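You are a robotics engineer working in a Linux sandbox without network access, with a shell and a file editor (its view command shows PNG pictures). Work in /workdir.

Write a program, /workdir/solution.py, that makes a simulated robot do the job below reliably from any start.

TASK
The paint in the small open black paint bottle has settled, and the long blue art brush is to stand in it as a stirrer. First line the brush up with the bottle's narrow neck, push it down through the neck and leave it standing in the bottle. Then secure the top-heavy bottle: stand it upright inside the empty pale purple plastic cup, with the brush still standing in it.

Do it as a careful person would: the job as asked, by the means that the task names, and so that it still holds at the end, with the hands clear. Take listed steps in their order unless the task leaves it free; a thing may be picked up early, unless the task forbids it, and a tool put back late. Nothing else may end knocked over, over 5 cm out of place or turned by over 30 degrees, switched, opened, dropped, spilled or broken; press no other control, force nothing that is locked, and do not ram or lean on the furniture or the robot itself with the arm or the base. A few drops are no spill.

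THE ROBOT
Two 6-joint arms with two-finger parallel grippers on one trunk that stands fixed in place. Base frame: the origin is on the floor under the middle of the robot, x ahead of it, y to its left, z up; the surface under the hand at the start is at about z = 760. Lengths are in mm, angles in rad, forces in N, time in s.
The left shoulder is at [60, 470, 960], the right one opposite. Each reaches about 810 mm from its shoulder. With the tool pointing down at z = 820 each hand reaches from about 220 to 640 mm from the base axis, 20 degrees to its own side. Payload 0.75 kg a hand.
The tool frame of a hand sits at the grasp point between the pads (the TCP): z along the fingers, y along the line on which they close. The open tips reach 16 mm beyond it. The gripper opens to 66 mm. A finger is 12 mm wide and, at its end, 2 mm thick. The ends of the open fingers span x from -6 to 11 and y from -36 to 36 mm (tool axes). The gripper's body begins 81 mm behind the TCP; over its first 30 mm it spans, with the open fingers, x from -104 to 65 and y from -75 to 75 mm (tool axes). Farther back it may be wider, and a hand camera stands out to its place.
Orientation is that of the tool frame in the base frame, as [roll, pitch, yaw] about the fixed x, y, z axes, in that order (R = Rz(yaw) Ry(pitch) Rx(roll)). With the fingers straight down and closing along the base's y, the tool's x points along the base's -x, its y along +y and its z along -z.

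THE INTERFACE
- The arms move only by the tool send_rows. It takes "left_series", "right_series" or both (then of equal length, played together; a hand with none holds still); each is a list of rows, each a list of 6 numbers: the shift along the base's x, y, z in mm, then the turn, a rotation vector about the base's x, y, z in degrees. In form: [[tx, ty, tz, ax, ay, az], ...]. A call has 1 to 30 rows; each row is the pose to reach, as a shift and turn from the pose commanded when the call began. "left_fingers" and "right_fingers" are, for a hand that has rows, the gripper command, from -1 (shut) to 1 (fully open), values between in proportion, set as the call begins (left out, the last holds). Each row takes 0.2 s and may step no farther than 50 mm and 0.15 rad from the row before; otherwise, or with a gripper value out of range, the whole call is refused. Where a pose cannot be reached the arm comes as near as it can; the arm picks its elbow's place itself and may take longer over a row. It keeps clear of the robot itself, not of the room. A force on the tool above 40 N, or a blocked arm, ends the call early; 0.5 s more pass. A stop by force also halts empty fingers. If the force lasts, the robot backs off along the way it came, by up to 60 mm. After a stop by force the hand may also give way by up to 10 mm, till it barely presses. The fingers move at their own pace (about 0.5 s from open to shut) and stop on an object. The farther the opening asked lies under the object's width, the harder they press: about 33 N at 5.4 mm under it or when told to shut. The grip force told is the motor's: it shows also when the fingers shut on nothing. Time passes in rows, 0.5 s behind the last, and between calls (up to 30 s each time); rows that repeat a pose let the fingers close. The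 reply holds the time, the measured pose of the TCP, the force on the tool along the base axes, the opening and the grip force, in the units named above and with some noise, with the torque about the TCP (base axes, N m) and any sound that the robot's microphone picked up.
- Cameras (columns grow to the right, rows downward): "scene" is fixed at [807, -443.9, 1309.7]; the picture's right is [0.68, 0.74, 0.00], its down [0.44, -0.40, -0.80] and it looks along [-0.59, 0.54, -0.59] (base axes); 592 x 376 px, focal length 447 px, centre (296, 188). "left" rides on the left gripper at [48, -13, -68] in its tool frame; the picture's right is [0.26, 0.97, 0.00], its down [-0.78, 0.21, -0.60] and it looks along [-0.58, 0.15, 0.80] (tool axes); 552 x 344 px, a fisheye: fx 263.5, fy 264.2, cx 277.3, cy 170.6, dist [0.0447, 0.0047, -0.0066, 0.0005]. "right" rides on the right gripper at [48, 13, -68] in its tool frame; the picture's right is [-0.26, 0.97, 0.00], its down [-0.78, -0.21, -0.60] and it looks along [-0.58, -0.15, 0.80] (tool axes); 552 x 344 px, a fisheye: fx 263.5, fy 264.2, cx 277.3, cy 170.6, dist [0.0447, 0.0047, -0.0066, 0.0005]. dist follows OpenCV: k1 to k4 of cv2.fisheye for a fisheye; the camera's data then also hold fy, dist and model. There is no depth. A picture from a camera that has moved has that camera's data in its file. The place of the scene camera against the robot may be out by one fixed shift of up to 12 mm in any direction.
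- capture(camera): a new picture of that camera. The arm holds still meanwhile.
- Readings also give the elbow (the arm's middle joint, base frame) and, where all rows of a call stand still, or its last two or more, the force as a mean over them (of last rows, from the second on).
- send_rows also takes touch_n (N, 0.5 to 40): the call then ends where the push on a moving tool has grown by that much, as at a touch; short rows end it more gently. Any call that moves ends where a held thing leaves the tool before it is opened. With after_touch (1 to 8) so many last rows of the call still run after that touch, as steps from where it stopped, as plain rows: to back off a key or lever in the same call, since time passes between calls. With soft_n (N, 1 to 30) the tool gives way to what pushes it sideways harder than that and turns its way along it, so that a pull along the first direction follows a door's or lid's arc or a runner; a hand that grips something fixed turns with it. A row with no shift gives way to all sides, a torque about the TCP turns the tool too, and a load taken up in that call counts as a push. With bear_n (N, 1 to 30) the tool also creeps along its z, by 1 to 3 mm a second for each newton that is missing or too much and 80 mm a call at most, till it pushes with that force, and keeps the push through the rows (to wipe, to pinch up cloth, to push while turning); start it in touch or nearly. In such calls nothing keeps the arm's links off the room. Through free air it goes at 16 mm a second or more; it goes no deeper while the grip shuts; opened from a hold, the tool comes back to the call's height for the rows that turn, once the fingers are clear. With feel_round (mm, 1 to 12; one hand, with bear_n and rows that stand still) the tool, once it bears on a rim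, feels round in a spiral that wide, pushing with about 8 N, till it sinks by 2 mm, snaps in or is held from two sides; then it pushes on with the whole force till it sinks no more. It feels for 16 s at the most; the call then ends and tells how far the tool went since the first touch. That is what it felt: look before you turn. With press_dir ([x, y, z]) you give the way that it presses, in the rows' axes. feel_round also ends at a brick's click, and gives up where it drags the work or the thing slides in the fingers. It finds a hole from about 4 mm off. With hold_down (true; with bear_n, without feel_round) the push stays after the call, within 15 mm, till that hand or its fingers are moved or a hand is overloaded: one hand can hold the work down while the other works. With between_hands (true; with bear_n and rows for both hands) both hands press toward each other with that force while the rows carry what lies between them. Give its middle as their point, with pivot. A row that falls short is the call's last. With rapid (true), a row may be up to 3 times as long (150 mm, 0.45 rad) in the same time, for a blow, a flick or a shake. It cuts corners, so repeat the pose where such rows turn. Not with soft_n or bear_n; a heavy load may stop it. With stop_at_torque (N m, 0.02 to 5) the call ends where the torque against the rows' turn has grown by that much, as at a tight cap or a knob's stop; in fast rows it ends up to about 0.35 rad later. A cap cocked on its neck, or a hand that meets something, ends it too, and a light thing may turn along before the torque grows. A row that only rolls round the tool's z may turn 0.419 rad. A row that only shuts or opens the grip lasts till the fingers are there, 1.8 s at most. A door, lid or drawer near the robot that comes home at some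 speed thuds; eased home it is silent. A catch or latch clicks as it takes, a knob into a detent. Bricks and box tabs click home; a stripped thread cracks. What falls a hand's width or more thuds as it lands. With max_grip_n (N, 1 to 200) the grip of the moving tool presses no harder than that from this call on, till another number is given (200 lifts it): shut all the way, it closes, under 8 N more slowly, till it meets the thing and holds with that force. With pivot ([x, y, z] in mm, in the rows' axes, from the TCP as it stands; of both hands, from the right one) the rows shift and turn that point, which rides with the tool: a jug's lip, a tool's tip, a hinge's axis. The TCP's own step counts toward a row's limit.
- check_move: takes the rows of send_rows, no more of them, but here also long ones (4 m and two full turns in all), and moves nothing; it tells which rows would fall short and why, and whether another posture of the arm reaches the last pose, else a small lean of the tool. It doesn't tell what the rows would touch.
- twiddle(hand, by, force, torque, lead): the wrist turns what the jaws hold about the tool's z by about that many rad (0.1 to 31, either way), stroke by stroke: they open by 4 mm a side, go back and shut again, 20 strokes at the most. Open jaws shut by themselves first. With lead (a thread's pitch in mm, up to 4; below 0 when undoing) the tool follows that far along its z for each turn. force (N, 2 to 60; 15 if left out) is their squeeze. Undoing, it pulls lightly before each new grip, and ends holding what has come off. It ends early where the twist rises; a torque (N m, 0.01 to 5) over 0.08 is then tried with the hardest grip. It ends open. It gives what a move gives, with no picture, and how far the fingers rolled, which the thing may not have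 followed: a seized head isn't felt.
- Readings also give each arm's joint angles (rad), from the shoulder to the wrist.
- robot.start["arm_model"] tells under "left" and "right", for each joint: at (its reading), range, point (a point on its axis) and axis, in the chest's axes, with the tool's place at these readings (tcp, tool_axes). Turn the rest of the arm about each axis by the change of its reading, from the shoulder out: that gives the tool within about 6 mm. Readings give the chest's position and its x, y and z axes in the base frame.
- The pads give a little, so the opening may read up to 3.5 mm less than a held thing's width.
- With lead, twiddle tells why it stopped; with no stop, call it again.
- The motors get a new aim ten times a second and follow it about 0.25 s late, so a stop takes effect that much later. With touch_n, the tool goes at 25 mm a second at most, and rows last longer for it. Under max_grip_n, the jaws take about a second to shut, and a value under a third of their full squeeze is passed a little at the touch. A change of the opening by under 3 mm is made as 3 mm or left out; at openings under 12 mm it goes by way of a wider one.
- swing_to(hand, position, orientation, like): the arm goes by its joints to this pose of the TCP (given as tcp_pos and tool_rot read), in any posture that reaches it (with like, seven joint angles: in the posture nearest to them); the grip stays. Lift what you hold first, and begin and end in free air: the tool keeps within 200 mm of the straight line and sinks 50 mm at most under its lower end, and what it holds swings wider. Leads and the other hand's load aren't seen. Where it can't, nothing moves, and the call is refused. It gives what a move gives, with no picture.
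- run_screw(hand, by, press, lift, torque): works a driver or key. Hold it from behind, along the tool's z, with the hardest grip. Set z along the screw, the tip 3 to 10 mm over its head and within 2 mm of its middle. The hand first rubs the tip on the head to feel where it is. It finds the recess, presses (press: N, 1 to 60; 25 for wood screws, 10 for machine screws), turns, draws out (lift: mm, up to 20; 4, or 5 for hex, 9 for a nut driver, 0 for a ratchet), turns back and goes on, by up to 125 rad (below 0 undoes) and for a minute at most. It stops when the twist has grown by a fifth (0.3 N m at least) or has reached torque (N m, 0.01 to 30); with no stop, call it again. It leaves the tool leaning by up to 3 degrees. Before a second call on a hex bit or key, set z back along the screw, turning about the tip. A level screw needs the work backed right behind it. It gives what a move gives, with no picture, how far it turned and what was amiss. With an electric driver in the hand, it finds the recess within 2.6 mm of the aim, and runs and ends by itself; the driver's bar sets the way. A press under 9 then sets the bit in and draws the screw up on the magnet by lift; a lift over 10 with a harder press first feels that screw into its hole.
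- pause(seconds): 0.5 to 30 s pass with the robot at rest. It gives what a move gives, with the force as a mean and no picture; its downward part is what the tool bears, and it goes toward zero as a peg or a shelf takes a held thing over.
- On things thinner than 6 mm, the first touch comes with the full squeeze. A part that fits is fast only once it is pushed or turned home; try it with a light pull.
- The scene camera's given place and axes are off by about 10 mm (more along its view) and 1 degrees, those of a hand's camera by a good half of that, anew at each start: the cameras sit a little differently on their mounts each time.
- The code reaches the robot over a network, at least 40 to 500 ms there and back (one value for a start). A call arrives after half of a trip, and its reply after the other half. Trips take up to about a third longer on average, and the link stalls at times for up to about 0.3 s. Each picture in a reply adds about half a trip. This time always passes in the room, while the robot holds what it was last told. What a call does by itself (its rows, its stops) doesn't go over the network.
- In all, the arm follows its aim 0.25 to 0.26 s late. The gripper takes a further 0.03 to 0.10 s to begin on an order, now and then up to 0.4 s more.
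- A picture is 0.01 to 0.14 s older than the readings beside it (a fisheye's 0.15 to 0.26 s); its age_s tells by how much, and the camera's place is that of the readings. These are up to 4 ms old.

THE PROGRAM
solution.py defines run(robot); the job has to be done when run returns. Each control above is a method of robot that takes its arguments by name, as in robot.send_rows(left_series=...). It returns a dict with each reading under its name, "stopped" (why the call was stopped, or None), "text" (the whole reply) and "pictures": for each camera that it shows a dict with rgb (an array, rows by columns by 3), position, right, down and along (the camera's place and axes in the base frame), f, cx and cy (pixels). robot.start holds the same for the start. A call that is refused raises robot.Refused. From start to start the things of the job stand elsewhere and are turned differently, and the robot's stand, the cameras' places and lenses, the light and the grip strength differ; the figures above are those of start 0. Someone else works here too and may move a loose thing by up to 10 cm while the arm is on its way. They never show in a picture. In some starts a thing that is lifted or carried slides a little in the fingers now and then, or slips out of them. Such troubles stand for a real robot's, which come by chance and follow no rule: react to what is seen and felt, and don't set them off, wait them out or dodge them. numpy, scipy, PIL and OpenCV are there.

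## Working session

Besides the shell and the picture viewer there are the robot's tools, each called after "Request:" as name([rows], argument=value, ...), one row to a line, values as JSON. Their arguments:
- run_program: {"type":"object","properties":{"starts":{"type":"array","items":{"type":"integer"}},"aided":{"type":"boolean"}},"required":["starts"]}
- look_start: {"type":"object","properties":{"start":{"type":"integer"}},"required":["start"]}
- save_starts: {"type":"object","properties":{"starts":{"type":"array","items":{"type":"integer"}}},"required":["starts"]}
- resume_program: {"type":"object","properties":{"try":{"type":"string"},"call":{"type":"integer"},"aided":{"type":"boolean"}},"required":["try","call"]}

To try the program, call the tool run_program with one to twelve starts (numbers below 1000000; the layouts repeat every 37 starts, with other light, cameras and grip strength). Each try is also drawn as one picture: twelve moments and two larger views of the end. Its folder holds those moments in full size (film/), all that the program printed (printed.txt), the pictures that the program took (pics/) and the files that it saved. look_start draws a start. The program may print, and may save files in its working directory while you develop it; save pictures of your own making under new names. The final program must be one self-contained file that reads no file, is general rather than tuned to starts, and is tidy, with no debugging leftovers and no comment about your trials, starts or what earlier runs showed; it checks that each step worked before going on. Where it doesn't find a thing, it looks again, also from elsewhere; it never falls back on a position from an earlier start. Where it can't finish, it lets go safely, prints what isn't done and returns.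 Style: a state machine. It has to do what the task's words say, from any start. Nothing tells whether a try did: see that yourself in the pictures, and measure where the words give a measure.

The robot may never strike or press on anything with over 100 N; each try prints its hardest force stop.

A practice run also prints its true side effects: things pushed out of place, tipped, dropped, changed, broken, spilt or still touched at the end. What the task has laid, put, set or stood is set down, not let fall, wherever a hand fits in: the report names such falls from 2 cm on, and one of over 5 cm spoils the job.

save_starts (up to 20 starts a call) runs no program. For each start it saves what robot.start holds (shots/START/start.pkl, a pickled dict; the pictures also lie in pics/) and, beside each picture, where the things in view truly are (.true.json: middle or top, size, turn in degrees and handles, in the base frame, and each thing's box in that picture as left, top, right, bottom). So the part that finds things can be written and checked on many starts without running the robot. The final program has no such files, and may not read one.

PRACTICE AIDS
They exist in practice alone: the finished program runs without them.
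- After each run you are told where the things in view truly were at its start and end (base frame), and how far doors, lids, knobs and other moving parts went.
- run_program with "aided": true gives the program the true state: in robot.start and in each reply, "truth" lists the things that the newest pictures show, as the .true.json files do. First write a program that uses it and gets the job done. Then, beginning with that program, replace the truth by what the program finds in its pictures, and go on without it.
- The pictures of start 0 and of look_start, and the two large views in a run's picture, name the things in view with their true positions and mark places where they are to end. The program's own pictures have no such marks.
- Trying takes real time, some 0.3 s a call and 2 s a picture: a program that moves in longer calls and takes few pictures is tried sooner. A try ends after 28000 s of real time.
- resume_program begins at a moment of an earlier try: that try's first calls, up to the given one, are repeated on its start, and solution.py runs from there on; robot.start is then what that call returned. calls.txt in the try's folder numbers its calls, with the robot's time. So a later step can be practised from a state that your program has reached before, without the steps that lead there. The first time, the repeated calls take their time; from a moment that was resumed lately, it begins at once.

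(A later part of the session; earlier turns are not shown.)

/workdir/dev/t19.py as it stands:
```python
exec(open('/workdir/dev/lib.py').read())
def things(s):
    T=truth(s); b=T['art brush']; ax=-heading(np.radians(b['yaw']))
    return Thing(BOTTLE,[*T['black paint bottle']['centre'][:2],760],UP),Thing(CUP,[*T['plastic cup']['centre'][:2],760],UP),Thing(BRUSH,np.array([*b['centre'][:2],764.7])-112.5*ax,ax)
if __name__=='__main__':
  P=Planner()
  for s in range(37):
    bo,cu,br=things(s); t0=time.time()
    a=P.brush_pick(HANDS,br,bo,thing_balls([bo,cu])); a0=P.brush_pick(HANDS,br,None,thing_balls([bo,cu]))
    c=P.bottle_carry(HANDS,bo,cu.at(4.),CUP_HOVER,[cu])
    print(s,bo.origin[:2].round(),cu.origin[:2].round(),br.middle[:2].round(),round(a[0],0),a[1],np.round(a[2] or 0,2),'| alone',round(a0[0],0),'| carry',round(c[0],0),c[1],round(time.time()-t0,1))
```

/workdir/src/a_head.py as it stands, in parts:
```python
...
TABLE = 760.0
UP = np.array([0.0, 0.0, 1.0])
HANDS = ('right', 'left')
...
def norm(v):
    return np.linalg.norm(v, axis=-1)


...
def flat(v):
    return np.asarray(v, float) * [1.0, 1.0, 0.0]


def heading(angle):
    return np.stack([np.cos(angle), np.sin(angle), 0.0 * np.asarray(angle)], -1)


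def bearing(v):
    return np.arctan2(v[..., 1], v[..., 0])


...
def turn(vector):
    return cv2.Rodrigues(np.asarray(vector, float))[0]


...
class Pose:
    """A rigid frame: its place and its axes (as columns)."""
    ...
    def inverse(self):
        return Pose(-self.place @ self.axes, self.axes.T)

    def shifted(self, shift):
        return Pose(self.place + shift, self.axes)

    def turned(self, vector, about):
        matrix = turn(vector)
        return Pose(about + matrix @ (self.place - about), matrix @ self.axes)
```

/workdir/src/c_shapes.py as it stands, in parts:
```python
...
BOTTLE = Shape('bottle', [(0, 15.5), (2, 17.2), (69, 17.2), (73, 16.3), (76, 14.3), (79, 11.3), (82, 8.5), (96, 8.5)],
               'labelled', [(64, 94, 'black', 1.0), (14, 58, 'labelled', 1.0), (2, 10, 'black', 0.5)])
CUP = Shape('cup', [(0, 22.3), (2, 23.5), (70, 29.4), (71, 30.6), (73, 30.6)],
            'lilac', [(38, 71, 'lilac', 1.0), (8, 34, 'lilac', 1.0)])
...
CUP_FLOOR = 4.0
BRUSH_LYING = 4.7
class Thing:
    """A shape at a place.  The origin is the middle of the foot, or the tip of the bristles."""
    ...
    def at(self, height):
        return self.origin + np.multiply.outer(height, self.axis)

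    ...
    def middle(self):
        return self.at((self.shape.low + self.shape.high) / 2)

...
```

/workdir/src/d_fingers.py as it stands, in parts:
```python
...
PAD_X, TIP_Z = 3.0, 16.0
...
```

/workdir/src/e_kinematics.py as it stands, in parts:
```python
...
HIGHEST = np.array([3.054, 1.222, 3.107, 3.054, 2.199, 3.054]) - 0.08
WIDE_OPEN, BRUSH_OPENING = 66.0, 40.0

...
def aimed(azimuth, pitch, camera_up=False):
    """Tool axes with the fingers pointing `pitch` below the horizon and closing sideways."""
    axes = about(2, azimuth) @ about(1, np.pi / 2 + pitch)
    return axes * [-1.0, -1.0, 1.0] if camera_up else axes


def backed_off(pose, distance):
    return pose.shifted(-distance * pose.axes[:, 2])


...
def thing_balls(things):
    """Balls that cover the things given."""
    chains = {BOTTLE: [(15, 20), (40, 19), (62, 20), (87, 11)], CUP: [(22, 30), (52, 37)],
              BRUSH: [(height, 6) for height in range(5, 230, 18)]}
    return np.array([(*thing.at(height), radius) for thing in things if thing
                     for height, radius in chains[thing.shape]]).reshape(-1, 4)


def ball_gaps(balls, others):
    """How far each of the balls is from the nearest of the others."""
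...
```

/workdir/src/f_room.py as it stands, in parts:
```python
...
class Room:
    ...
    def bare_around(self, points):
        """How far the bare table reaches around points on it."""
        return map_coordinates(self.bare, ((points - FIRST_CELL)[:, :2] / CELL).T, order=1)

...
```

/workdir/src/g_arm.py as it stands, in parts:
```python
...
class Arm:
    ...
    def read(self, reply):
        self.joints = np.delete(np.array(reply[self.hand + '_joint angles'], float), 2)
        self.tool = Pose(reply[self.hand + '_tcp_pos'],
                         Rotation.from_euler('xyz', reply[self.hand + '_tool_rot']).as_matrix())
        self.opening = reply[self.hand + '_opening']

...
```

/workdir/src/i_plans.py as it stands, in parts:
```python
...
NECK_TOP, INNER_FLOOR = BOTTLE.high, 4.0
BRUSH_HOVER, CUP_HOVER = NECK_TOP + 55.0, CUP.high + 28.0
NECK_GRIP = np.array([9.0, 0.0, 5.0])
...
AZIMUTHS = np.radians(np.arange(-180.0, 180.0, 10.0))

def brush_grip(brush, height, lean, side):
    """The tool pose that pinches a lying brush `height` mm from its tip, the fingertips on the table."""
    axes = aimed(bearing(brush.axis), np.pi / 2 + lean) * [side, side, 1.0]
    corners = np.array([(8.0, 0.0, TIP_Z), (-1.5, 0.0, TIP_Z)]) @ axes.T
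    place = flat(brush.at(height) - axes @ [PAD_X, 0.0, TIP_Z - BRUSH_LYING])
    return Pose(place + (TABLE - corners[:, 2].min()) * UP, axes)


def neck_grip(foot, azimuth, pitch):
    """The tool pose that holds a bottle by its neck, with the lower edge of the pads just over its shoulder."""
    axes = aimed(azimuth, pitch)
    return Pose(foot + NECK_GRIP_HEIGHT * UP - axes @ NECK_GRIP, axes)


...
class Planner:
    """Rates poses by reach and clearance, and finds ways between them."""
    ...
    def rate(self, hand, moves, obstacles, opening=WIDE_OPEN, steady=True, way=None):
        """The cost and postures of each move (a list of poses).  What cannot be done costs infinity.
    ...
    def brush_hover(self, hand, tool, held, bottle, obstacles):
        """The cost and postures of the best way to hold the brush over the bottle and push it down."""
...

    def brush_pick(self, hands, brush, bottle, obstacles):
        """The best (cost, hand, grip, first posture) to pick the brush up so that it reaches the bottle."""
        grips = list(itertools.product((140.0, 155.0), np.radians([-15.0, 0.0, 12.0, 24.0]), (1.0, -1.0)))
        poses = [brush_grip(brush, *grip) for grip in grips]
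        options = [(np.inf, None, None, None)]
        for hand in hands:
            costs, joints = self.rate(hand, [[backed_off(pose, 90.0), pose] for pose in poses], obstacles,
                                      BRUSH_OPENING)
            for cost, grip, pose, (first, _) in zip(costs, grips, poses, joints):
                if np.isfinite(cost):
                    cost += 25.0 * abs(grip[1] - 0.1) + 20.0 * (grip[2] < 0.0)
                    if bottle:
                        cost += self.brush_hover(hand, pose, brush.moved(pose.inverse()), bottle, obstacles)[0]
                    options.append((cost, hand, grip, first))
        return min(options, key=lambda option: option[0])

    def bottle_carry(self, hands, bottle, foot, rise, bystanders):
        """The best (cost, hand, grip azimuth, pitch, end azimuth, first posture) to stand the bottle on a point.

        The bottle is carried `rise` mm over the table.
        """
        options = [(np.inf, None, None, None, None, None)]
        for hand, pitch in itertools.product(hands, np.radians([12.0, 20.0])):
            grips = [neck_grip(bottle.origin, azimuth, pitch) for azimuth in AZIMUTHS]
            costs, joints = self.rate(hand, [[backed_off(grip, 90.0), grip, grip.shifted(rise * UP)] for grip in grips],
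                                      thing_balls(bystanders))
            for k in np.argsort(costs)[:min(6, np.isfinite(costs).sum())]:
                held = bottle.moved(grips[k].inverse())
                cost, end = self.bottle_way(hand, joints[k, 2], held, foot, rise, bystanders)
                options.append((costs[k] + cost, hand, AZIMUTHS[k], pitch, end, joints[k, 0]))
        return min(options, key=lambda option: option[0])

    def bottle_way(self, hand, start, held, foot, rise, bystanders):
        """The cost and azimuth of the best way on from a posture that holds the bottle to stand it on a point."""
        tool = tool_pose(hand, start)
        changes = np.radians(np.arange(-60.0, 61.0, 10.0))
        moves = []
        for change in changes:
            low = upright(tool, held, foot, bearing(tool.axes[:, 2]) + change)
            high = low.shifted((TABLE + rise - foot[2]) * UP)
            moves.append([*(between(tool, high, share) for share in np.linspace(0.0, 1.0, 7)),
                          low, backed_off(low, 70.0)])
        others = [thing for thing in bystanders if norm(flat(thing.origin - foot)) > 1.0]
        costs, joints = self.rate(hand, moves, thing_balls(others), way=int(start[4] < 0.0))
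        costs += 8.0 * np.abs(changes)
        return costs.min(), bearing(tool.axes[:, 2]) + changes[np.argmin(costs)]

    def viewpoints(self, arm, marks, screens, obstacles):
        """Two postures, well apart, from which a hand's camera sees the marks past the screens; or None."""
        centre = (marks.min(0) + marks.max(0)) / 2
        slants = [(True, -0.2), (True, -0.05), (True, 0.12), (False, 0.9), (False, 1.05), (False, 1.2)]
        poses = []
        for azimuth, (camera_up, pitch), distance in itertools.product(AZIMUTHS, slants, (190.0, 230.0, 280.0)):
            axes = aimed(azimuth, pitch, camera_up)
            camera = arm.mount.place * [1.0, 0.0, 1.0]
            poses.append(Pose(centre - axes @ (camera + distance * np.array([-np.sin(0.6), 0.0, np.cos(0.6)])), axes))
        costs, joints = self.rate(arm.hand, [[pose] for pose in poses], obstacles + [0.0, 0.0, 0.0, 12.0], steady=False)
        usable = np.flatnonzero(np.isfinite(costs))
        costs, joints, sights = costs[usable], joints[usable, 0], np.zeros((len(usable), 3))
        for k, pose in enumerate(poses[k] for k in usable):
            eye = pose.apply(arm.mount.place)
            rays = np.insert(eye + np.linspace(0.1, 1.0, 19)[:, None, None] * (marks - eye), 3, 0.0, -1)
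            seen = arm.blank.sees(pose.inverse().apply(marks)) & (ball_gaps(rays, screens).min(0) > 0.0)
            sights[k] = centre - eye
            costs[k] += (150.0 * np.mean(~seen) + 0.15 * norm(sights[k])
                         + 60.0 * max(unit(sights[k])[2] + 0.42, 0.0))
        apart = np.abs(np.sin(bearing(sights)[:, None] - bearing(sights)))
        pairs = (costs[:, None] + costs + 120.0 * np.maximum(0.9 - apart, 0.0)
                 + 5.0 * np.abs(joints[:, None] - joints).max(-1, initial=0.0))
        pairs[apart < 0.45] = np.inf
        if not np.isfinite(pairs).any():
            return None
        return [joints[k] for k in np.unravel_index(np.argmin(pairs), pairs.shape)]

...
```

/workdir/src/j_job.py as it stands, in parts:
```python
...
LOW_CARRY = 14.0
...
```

View /workdir/dev/g.png

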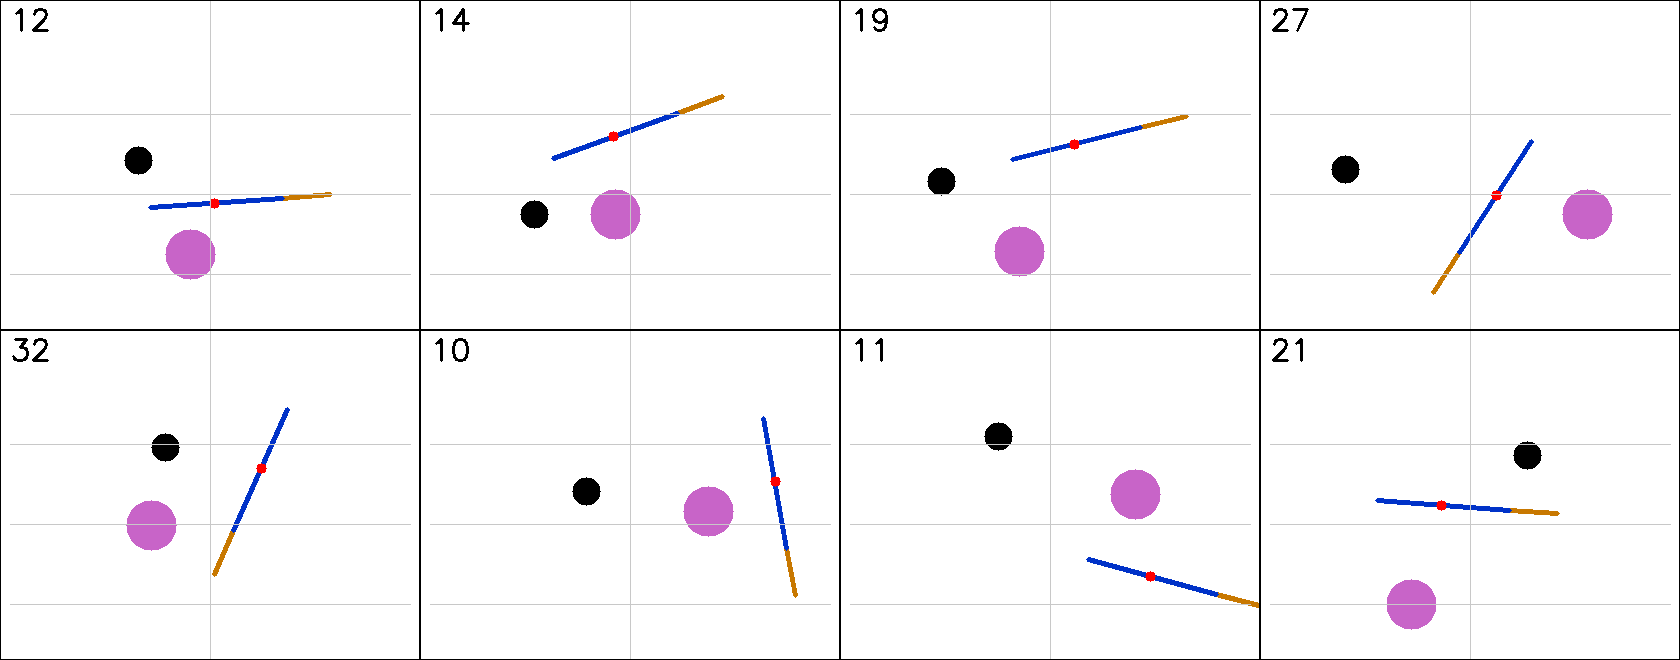

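```bash
cd /workdir && python - <<'E'
p='src/i_plans.py'; s=open(p).read()
old=s[s.index("def brush_grip"):s.index("def neck_grip")]
new='''def brush_grip(brush, height, lean, side, roll):
    """The tool pose that pinches a lying brush `height` mm from its tip, the lower fingertip on the table.

    The hand leans along the brush by `lean` and across it by `roll`; `side` 1 has its camera toward the tip.
    """
    axes = turn(roll * brush.axis) @ aimed(bearing(brush.axis), np.pi / 2 + lean) * [side, side, 1.0]
    corners = np.array(list(itertools.product((8.0, -1.5), (-BRUSH_OPENING / 2, BRUSH_OPENING / 2), (TIP_Z,))))
    place = flat(brush.at(height) - axes @ [PAD_X, 0.0, TIP_Z - BRUSH_LYING / 2])
    return Pose(place + (TABLE - (corners @ axes[2]).min()) * UP, axes)


'''
s=s.replace(old,new)
old=s[s.index("    def brush_pick"):s.index("    def bottle_carry")]
new='''    def brush_grips(self, brush, obstacles):
        """The (cost, hand, grip, first posture) of each way to hold the brush that can be reached, best first."""
        holds = list(itertools.product((130.0, 143.0, 156.0, 170.0), np.radians([-30.0, -15.0, 0.0, 12.0, 24.0]),
                                       (1.0, -1.0)))
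        grips = [(*hold, roll) for hold in holds for roll in (-0.3, -0.15, 0.0, 0.15, 0.3)]
        moves = [[backed_off(pose, 90.0), pose] for pose in (brush_grip(brush, *grip) for grip in grips)]
        height, lean, side, roll = np.transpose(grips)
        unease = 0.02 * (height - 148.0) ** 2 + 60.0 * lean ** 2 + 15.0 * (side < 0.0) + 250.0 * roll ** 2
        options = []
        for hand in HANDS:
            costs, joints = self.rate(hand, moves, obstacles, BRUSH_OPENING)
            costs += unease
            best = np.argmin(costs.reshape(len(holds), -1), 1) + 5 * np.arange(len(holds))
            options += [(costs[k], hand, grips[k], joints[k, 0]) for k in best if np.isfinite(costs[k])]
        return sorted(options, key=lambda option: option[0])

    def brush_pick(self, grips, brush, bottle, cup):
        """The best of the grips on the brush that reaches the bottle, with the cost of the whole."""
        best = (np.inf, None, None, None)
        for cost, hand, grip, first in grips:
            if cost < best[0]:
                pose = brush_grip(brush, *grip)
                cost += self.brush_hover(hand, pose, brush.moved(pose.inverse()), bottle, thing_balls([bottle, cup]))[0]
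            if cost < best[0]:
                best = (cost, hand, grip, first)
        return best

'''
s=s.replace(old,new)
s=s.replace("def bottle_carry(self, hands, bottle","def bottle_carry(self, bottle").replace("itertools.product(hands, np.radians([12.0, 20.0]))","itertools.product(HANDS, np.radians([12.0, 20.0]))")
s=s.replace("    def viewpoints(",'''    def bare_spots(self, bottle, bystanders):
        """Places to which the bottle can be carried low over bare table, the nearest first."""
        shifts = np.array([distance * heading(azimuth) for distance in (35.0, 60.0, 90.0, 130.0) for azimuth in AZIMUTHS[::2]])
        others = thing_balls(bystanders) * [1.0, 1.0, 0.0, 1.0]
        for spot in bottle.origin + shifts:
            way = bottle.origin + np.linspace(0.3, 1.0, 8)[:, None] * (spot - bottle.origin)
            bare, gaps = self.room.bare_around(way), ball_gaps(np.insert(flat(way), 3, BOTTLE.widest, 1), others)
            if bare.min() > 22.0 and bare[-1] > 35.0 and gaps.min() > 20.0 and gaps[-1] > 40.0:
                yield spot

    def bottle_shift(self, bottle, cup, brush):
        """The best (cost, place, carry) to move the bottle so that the rest of the job is within reach.

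        `brush` is None if it already stands in the bottle.
        """
        grips = brush and self.brush_grips(brush, thing_balls([cup]))[:24]
        best = (np.inf, None, None)
        for spot in self.bare_spots(bottle, [cup, brush]):
            moved, cost = Thing(BOTTLE, spot, UP), 0.5 * norm(spot - bottle.origin)
            if brush and cost < best[0] and self.brush_pick(grips, brush, moved, cup)[0] + cost < best[0]:
                cost += self.brush_pick(self.brush_grips(brush, thing_balls([moved, cup])), brush, moved, cup)[0]
            elif brush:
                continue
            if cost < best[0]:
                carry = self.bottle_carry(bottle, spot, LOW_CARRY, [cup, brush])
                cost += carry[0] + self.bottle_carry(moved, cup.at(CUP_FLOOR), CUP_HOVER, [cup])[0]
                best = min(best, (cost, spot, carry), key=lambda option: option[0])
        return best

    def viewpoints(''')
s=s.replace("others = [thing for thing in bystanders if norm(","others = [thing for thing in bystanders if thing and norm(")
s=s.replace("BRUSH_HOVER, CUP_HOVER = NECK_TOP + 55.0, CUP.high + 28.0","BRUSH_HOVER, CUP_HOVER, LOW_CARRY = NECK_TOP + 55.0, CUP.high + 28.0, 16.0")
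open(p,'w').write(s)
p='src/e_kinematics.py'; s=open(p).read()
s=s.replace("66.0, 40.0","66.0, 32.0"); open(p,'w').write(s)
E
cat > dev/t21.py <<'E'
exec(open('/workdir/dev/t19.py').read().split("if __name__")[0])
P=Planner(); P.room.bare[:]=100; P.room.bare[:2]=0
rng=np.random.default_rng(1)
def one(s,bo,cu,br,quiet=False):
    t0=time.time(); G=P.brush_grips(br,thing_balls([bo,cu])); a=P.brush_pick(G,br,bo,cu)
    c=P.bottle_carry(bo,cu.at(4.),CUP_HOVER,[cu]); sh=''
    if a[0]>110 or c[0]>110: z=P.bottle_shift(bo,cu,br); sh=(round(z[0]),(z[1]-bo.origin)[:2].round().tolist(),z[2][1]) if np.isfinite(z[0]) else 'NONE'
    if sh or not quiet: print(s,bo.origin[:2].round(),cu.origin[:2].round(),br.middle[:2].round(),round(a[0],0),a[1],np.round(a[2] or 0,2),'| alone',G and round(G[0][0],0),'| carry',round(c[0],0),c[1],sh,round(time.time()-t0,1))
for s in range(37):
    bo,cu,br=things(s)
    if sys.argv[1]=='0': one(s,bo,cu,br,len(sys.argv)>2); continue
    for k in range(3):
        for _ in range(100):
            T=[bo,cu,br]; T[k]=T[k].moved(Pose().turned(UP*rng.uniform(-.4,.4),T[k].middle).shifted(heading(rng.uniform(0,7))*rng.uniform(50,100)))
            if ball_gaps(thing_balls([T[k]]),thing_balls(T[:k]+T[k+1:])).min()>15 and 290<T[k].middle[0]<560: break
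        one((s,k),*T,True)
E
python dev/t21.py 0
```

```text
0 [450. 191.] [413.  37.] [ 438. -106.] 108.0 right [143.     0.     1.    -0.15] | alone 6.0 | carry 6.0 left  0.3
1 [428. 118.] [373. -53.] [ 468. -205.] 5.0 right [156.   0.   1.   0.] | alone 1.0 | carry 9.0 left  0.4
2 [500. 195.] [397.  -4.] [ 486. -164.] inf None 0 | alone 6.0 | carry 8.0 left (70, [-69.0, -58.0], 'left') 12.8
3 [382. 142.] [298.  23.] [ 397. -208.] 10.0 right [156.   0.   1.   0.] | alone 1.0 | carry 11.0 left  0.2
4 [500. 181.] [388. 142.] [462. -83.] inf None 0 | alone 9.0 | carry 11.0 left (102, [16.0, -89.0], 'left') 9.2
5 [451.  55.] [387. -43.] [ 503. -129.] 45.0 right [143.     0.     1.    -0.15] | alone 8.0 | carry 6.0 left  0.3
6 [477.  57.] [305.  86.] [444. -94.] 12.0 right [156.    -0.26   1.     0.  ] | alone 5.0 | carry 14.0 left  0.3
7 [436.  97.] [309. -53.] [ 451. -223.] 5.0 right [143.   0.   1.   0.] | alone 1.0 | carry 12.0 left  0.2
8 [424. 116.] [351. -69.] [ 488. -160.] 11.0 right [156.     0.     1.    -0.15] | alone 6.0 | carry 10.0 left  0.3
9 [480. 199.] [327. 101.] [373. -92.] 128.0 left [143.    -0.26   1.    -0.15] | alone 1.0 | carry 12.0 left (75, [-16.0, -89.0], 'left') 18.4
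10 [441.  55.] [416. -98.] [ 450. -182.] 41.0 right [170.     0.     1.     0.15] | alone 38.0 | carry 9.0 left  0.5
11 [509.  65.] [ 437. -107.] [ 334. -129.] 38.0 right [143.     0.     1.    -0.15] | alone 23.0 | carry 21.0 left  0.5
12 [442.  89.] [325.  24.] [389.  -9.] 129.0 right [130.    -0.26   1.     0.  ] | alone 56.0 | carry 11.0 left (133, [18.0, -30.0], 'left') 9.6
13 [418. -10.] [392.  89.] [ 407. -218.] 5.0 right [156.   0.   1.   0.] | alone 5.0 | carry 8.0 right  0.3
14 [374. 120.] [374.  18.] [473.  18.] 72.0 left [170.     0.42   1.     0.15] | alone 67.0 | carry 9.0 left  0.3
15 [500. -34.] [370.  63.] [ 378. -219.] 20.0 right [143.     0.21   1.    -0.15] | alone 14.0 | carry 9.0 right  0.4
16 [385.  94.] [349.  16.] [ 448. -182.] 28.0 right [170.   0.   1.   0.] | alone 1.0 | carry 11.0 left  0.3
17 [494. 123.] [381. 176.] [359. -58.] 50.0 right [156.   0.   1.   0.] | alone 9.0 | carry 22.0 left  0.4
18 [461.  91.] [322.  76.] [391. -52.] 10.0 right [143.     0.     1.    -0.15] | alone 4.0 | carry 12.0 left  0.4
19 [416. 136.] [328.  38.] [463. -33.] 69.0 right [156.    0.    1.   -0.3] | alone 21.0 | carry 11.0 left  0.4
20 [477.  85.] [433. -28.] [ 368. -166.] 8.0 right [156.   0.   1.   0.] | alone 1.0 | carry 7.0 left  0.3
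21 [486. -72.] [300.  73.] [423.  32.] 35.0 left [156.     0.21   1.     0.  ] | alone 21.0 | carry 14.0 right  0.4
22 [496.  63.] [339. -11.] [ 449. -111.] 10.0 right [143.     0.     1.     0.15] | alone 6.0 | carry 11.0 left  0.4
23 [506.  50.] [330.  -4.] [ 386. -197.] 4.0 right [143.   0.   1.   0.] | alone 1.0 | carry 12.0 left  0.4
24 [438. 165.] [ 346. -123.] [ 460. -168.] 61.0 right [143.   0.   1.   0.] | alone 6.0 | carry 12.0 left  0.5
25 [453.  60.] [298.   3.] [ 458. -105.] 11.0 right [143.     0.     1.    -0.15] | alone 6.0 | carry 13.0 left  0.4
26 [465. 144.] [353.  97.] [ 478. -206.] 43.0 right [156.   0.   1.   0.] | alone 1.0 | carry 10.0 left  0.5
27 [431. 156.] [ 375. -147.] [396. -32.] 73.0 left [143.    -0.26   1.    -0.15] | alone 22.0 | carry 23.0 left  0.6
28 [473.  36.] [385.  71.] [373. -99.] 2.0 right [143.   0.   1.   0.] | alone 1.0 | carry 34.0 right  0.4
29 [477.  41.] [395. 141.] [357. -87.] 3.0 right [143.   0.   1.   0.] | alone 1.0 | carry 25.0 right  0.4
30 [448.  68.] [402. -13.] [ 435. -196.] 16.0 right [170.   0.   1.   0.] | alone 1.0 | carry 11.0 left  0.4
31 [416. -20.] [ 353. -153.] [ 493. -106.] 50.0 right [143.     0.     1.    -0.15] | alone 14.0 | carry 19.0 left  0.5
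32 [496.  56.] [398.  73.] [467. -63.] 27.0 right [143.     0.     1.     0.15] | alone 16.0 | carry 46.0 left  0.4
33 [475. 121.] [457.  43.] [ 485. -264.] 36.0 right [156.     0.21   1.     0.  ] | alone 1.0 | carry 12.0 left  0.4
34 [494.  36.] [378. 129.] [325. -89.] 3.0 right [143.   0.   1.   0.] | alone 1.0 | carry 12.0 right  0.4
35 [426.  94.] [298.  20.] [ 466. -136.] 9.0 right [143.     0.     1.    -0.15] | alone 6.0 | carry 12.0 left  0.4
36 [490.  80.] [383. 142.] [498. -82.] 34.0 right [156.    -0.26   1.    -0.15] | alone 13.0 | carry 27.0 left  0.5
```

```bash
cd /workdir && timeout 570 python dev/t21.py 1 2>&1 | cut -c1-170
```

```text
(0, 0) [503. 212.] [413.  37.] [ 438. -106.] 172.0 left [156.     0.42  -1.    -0.3 ] | alone 6.0 | carry 6.0 left (107, [-69.0, -58.0], 'left') 11.6
(2, 1) [500. 195.] [424. -76.] [ 486. -164.] inf None 0 | alone 6.0 | carry 11.0 left (104, [-45.0, -78.0], 'left') 14.2
(2, 2) [500. 195.] [397.  -4.] [528. -75.] inf None 0 | alone 27.0 | carry 8.0 left (177, [-69.0, -58.0], 'left') 10.5
(4, 0) [558. 154.] [388. 142.] [462. -83.] inf None 0 | alone 9.0 | carry 10.0 left (89, [-45.0, -78.0], 'left') 10.0
(4, 1) [500. 181.] [425. 206.] [462. -83.] inf None 0 | alone 9.0 | carry 59.0 left (168, [-16.0, -89.0], 'left') 6.5
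(5, 1) [451.  55.] [424. -91.] [ 503. -129.] 124.0 right [143.    -0.26   1.     0.15] | alone 50.0 | carry 9.0 left (143, [-56.0, 21.0], 'left') 6.1
(5, 2) [451.  55.] [387. -43.] [445. -96.] 148.0 right [156.    -0.26   1.     0.3 ] | alone 58.0 | carry 6.0 left (155, [33.0, -12.0], 'left') 5.6
(9, 0) [489. 262.] [327. 101.] [373. -92.] 150.0 left [143.    -0.26   1.    -0.15] | alone 1.0 | carry 14.0 left (113, [-65.0, -113.0], 'left') 8.0
(9, 1) [480. 199.] [385.  33.] [373. -92.] 165.0 left [143.    -0.26   1.    -0.15] | alone 1.0 | carry 8.0 left (75, [-69.0, -58.0], 'left') 11.3
(9, 2) [480. 199.] [327. 101.] [ 324. -174.] inf None 0 | alone 1.0 | carry 12.0 left (75, [-16.0, -89.0], 'left') 10.2
(12, 0) [352. 124.] [325.  24.] [389.  -9.] inf None 0 | alone 56.0 | carry 11.0 left (226, [90.0, 0.0], 'left') 2.1
(24, 0) [495. 187.] [ 346. -123.] [ 460. -168.] inf None 0 | alone 6.0 | carry 13.0 left (80, [-16.0, -89.0], 'left') 9.9
```

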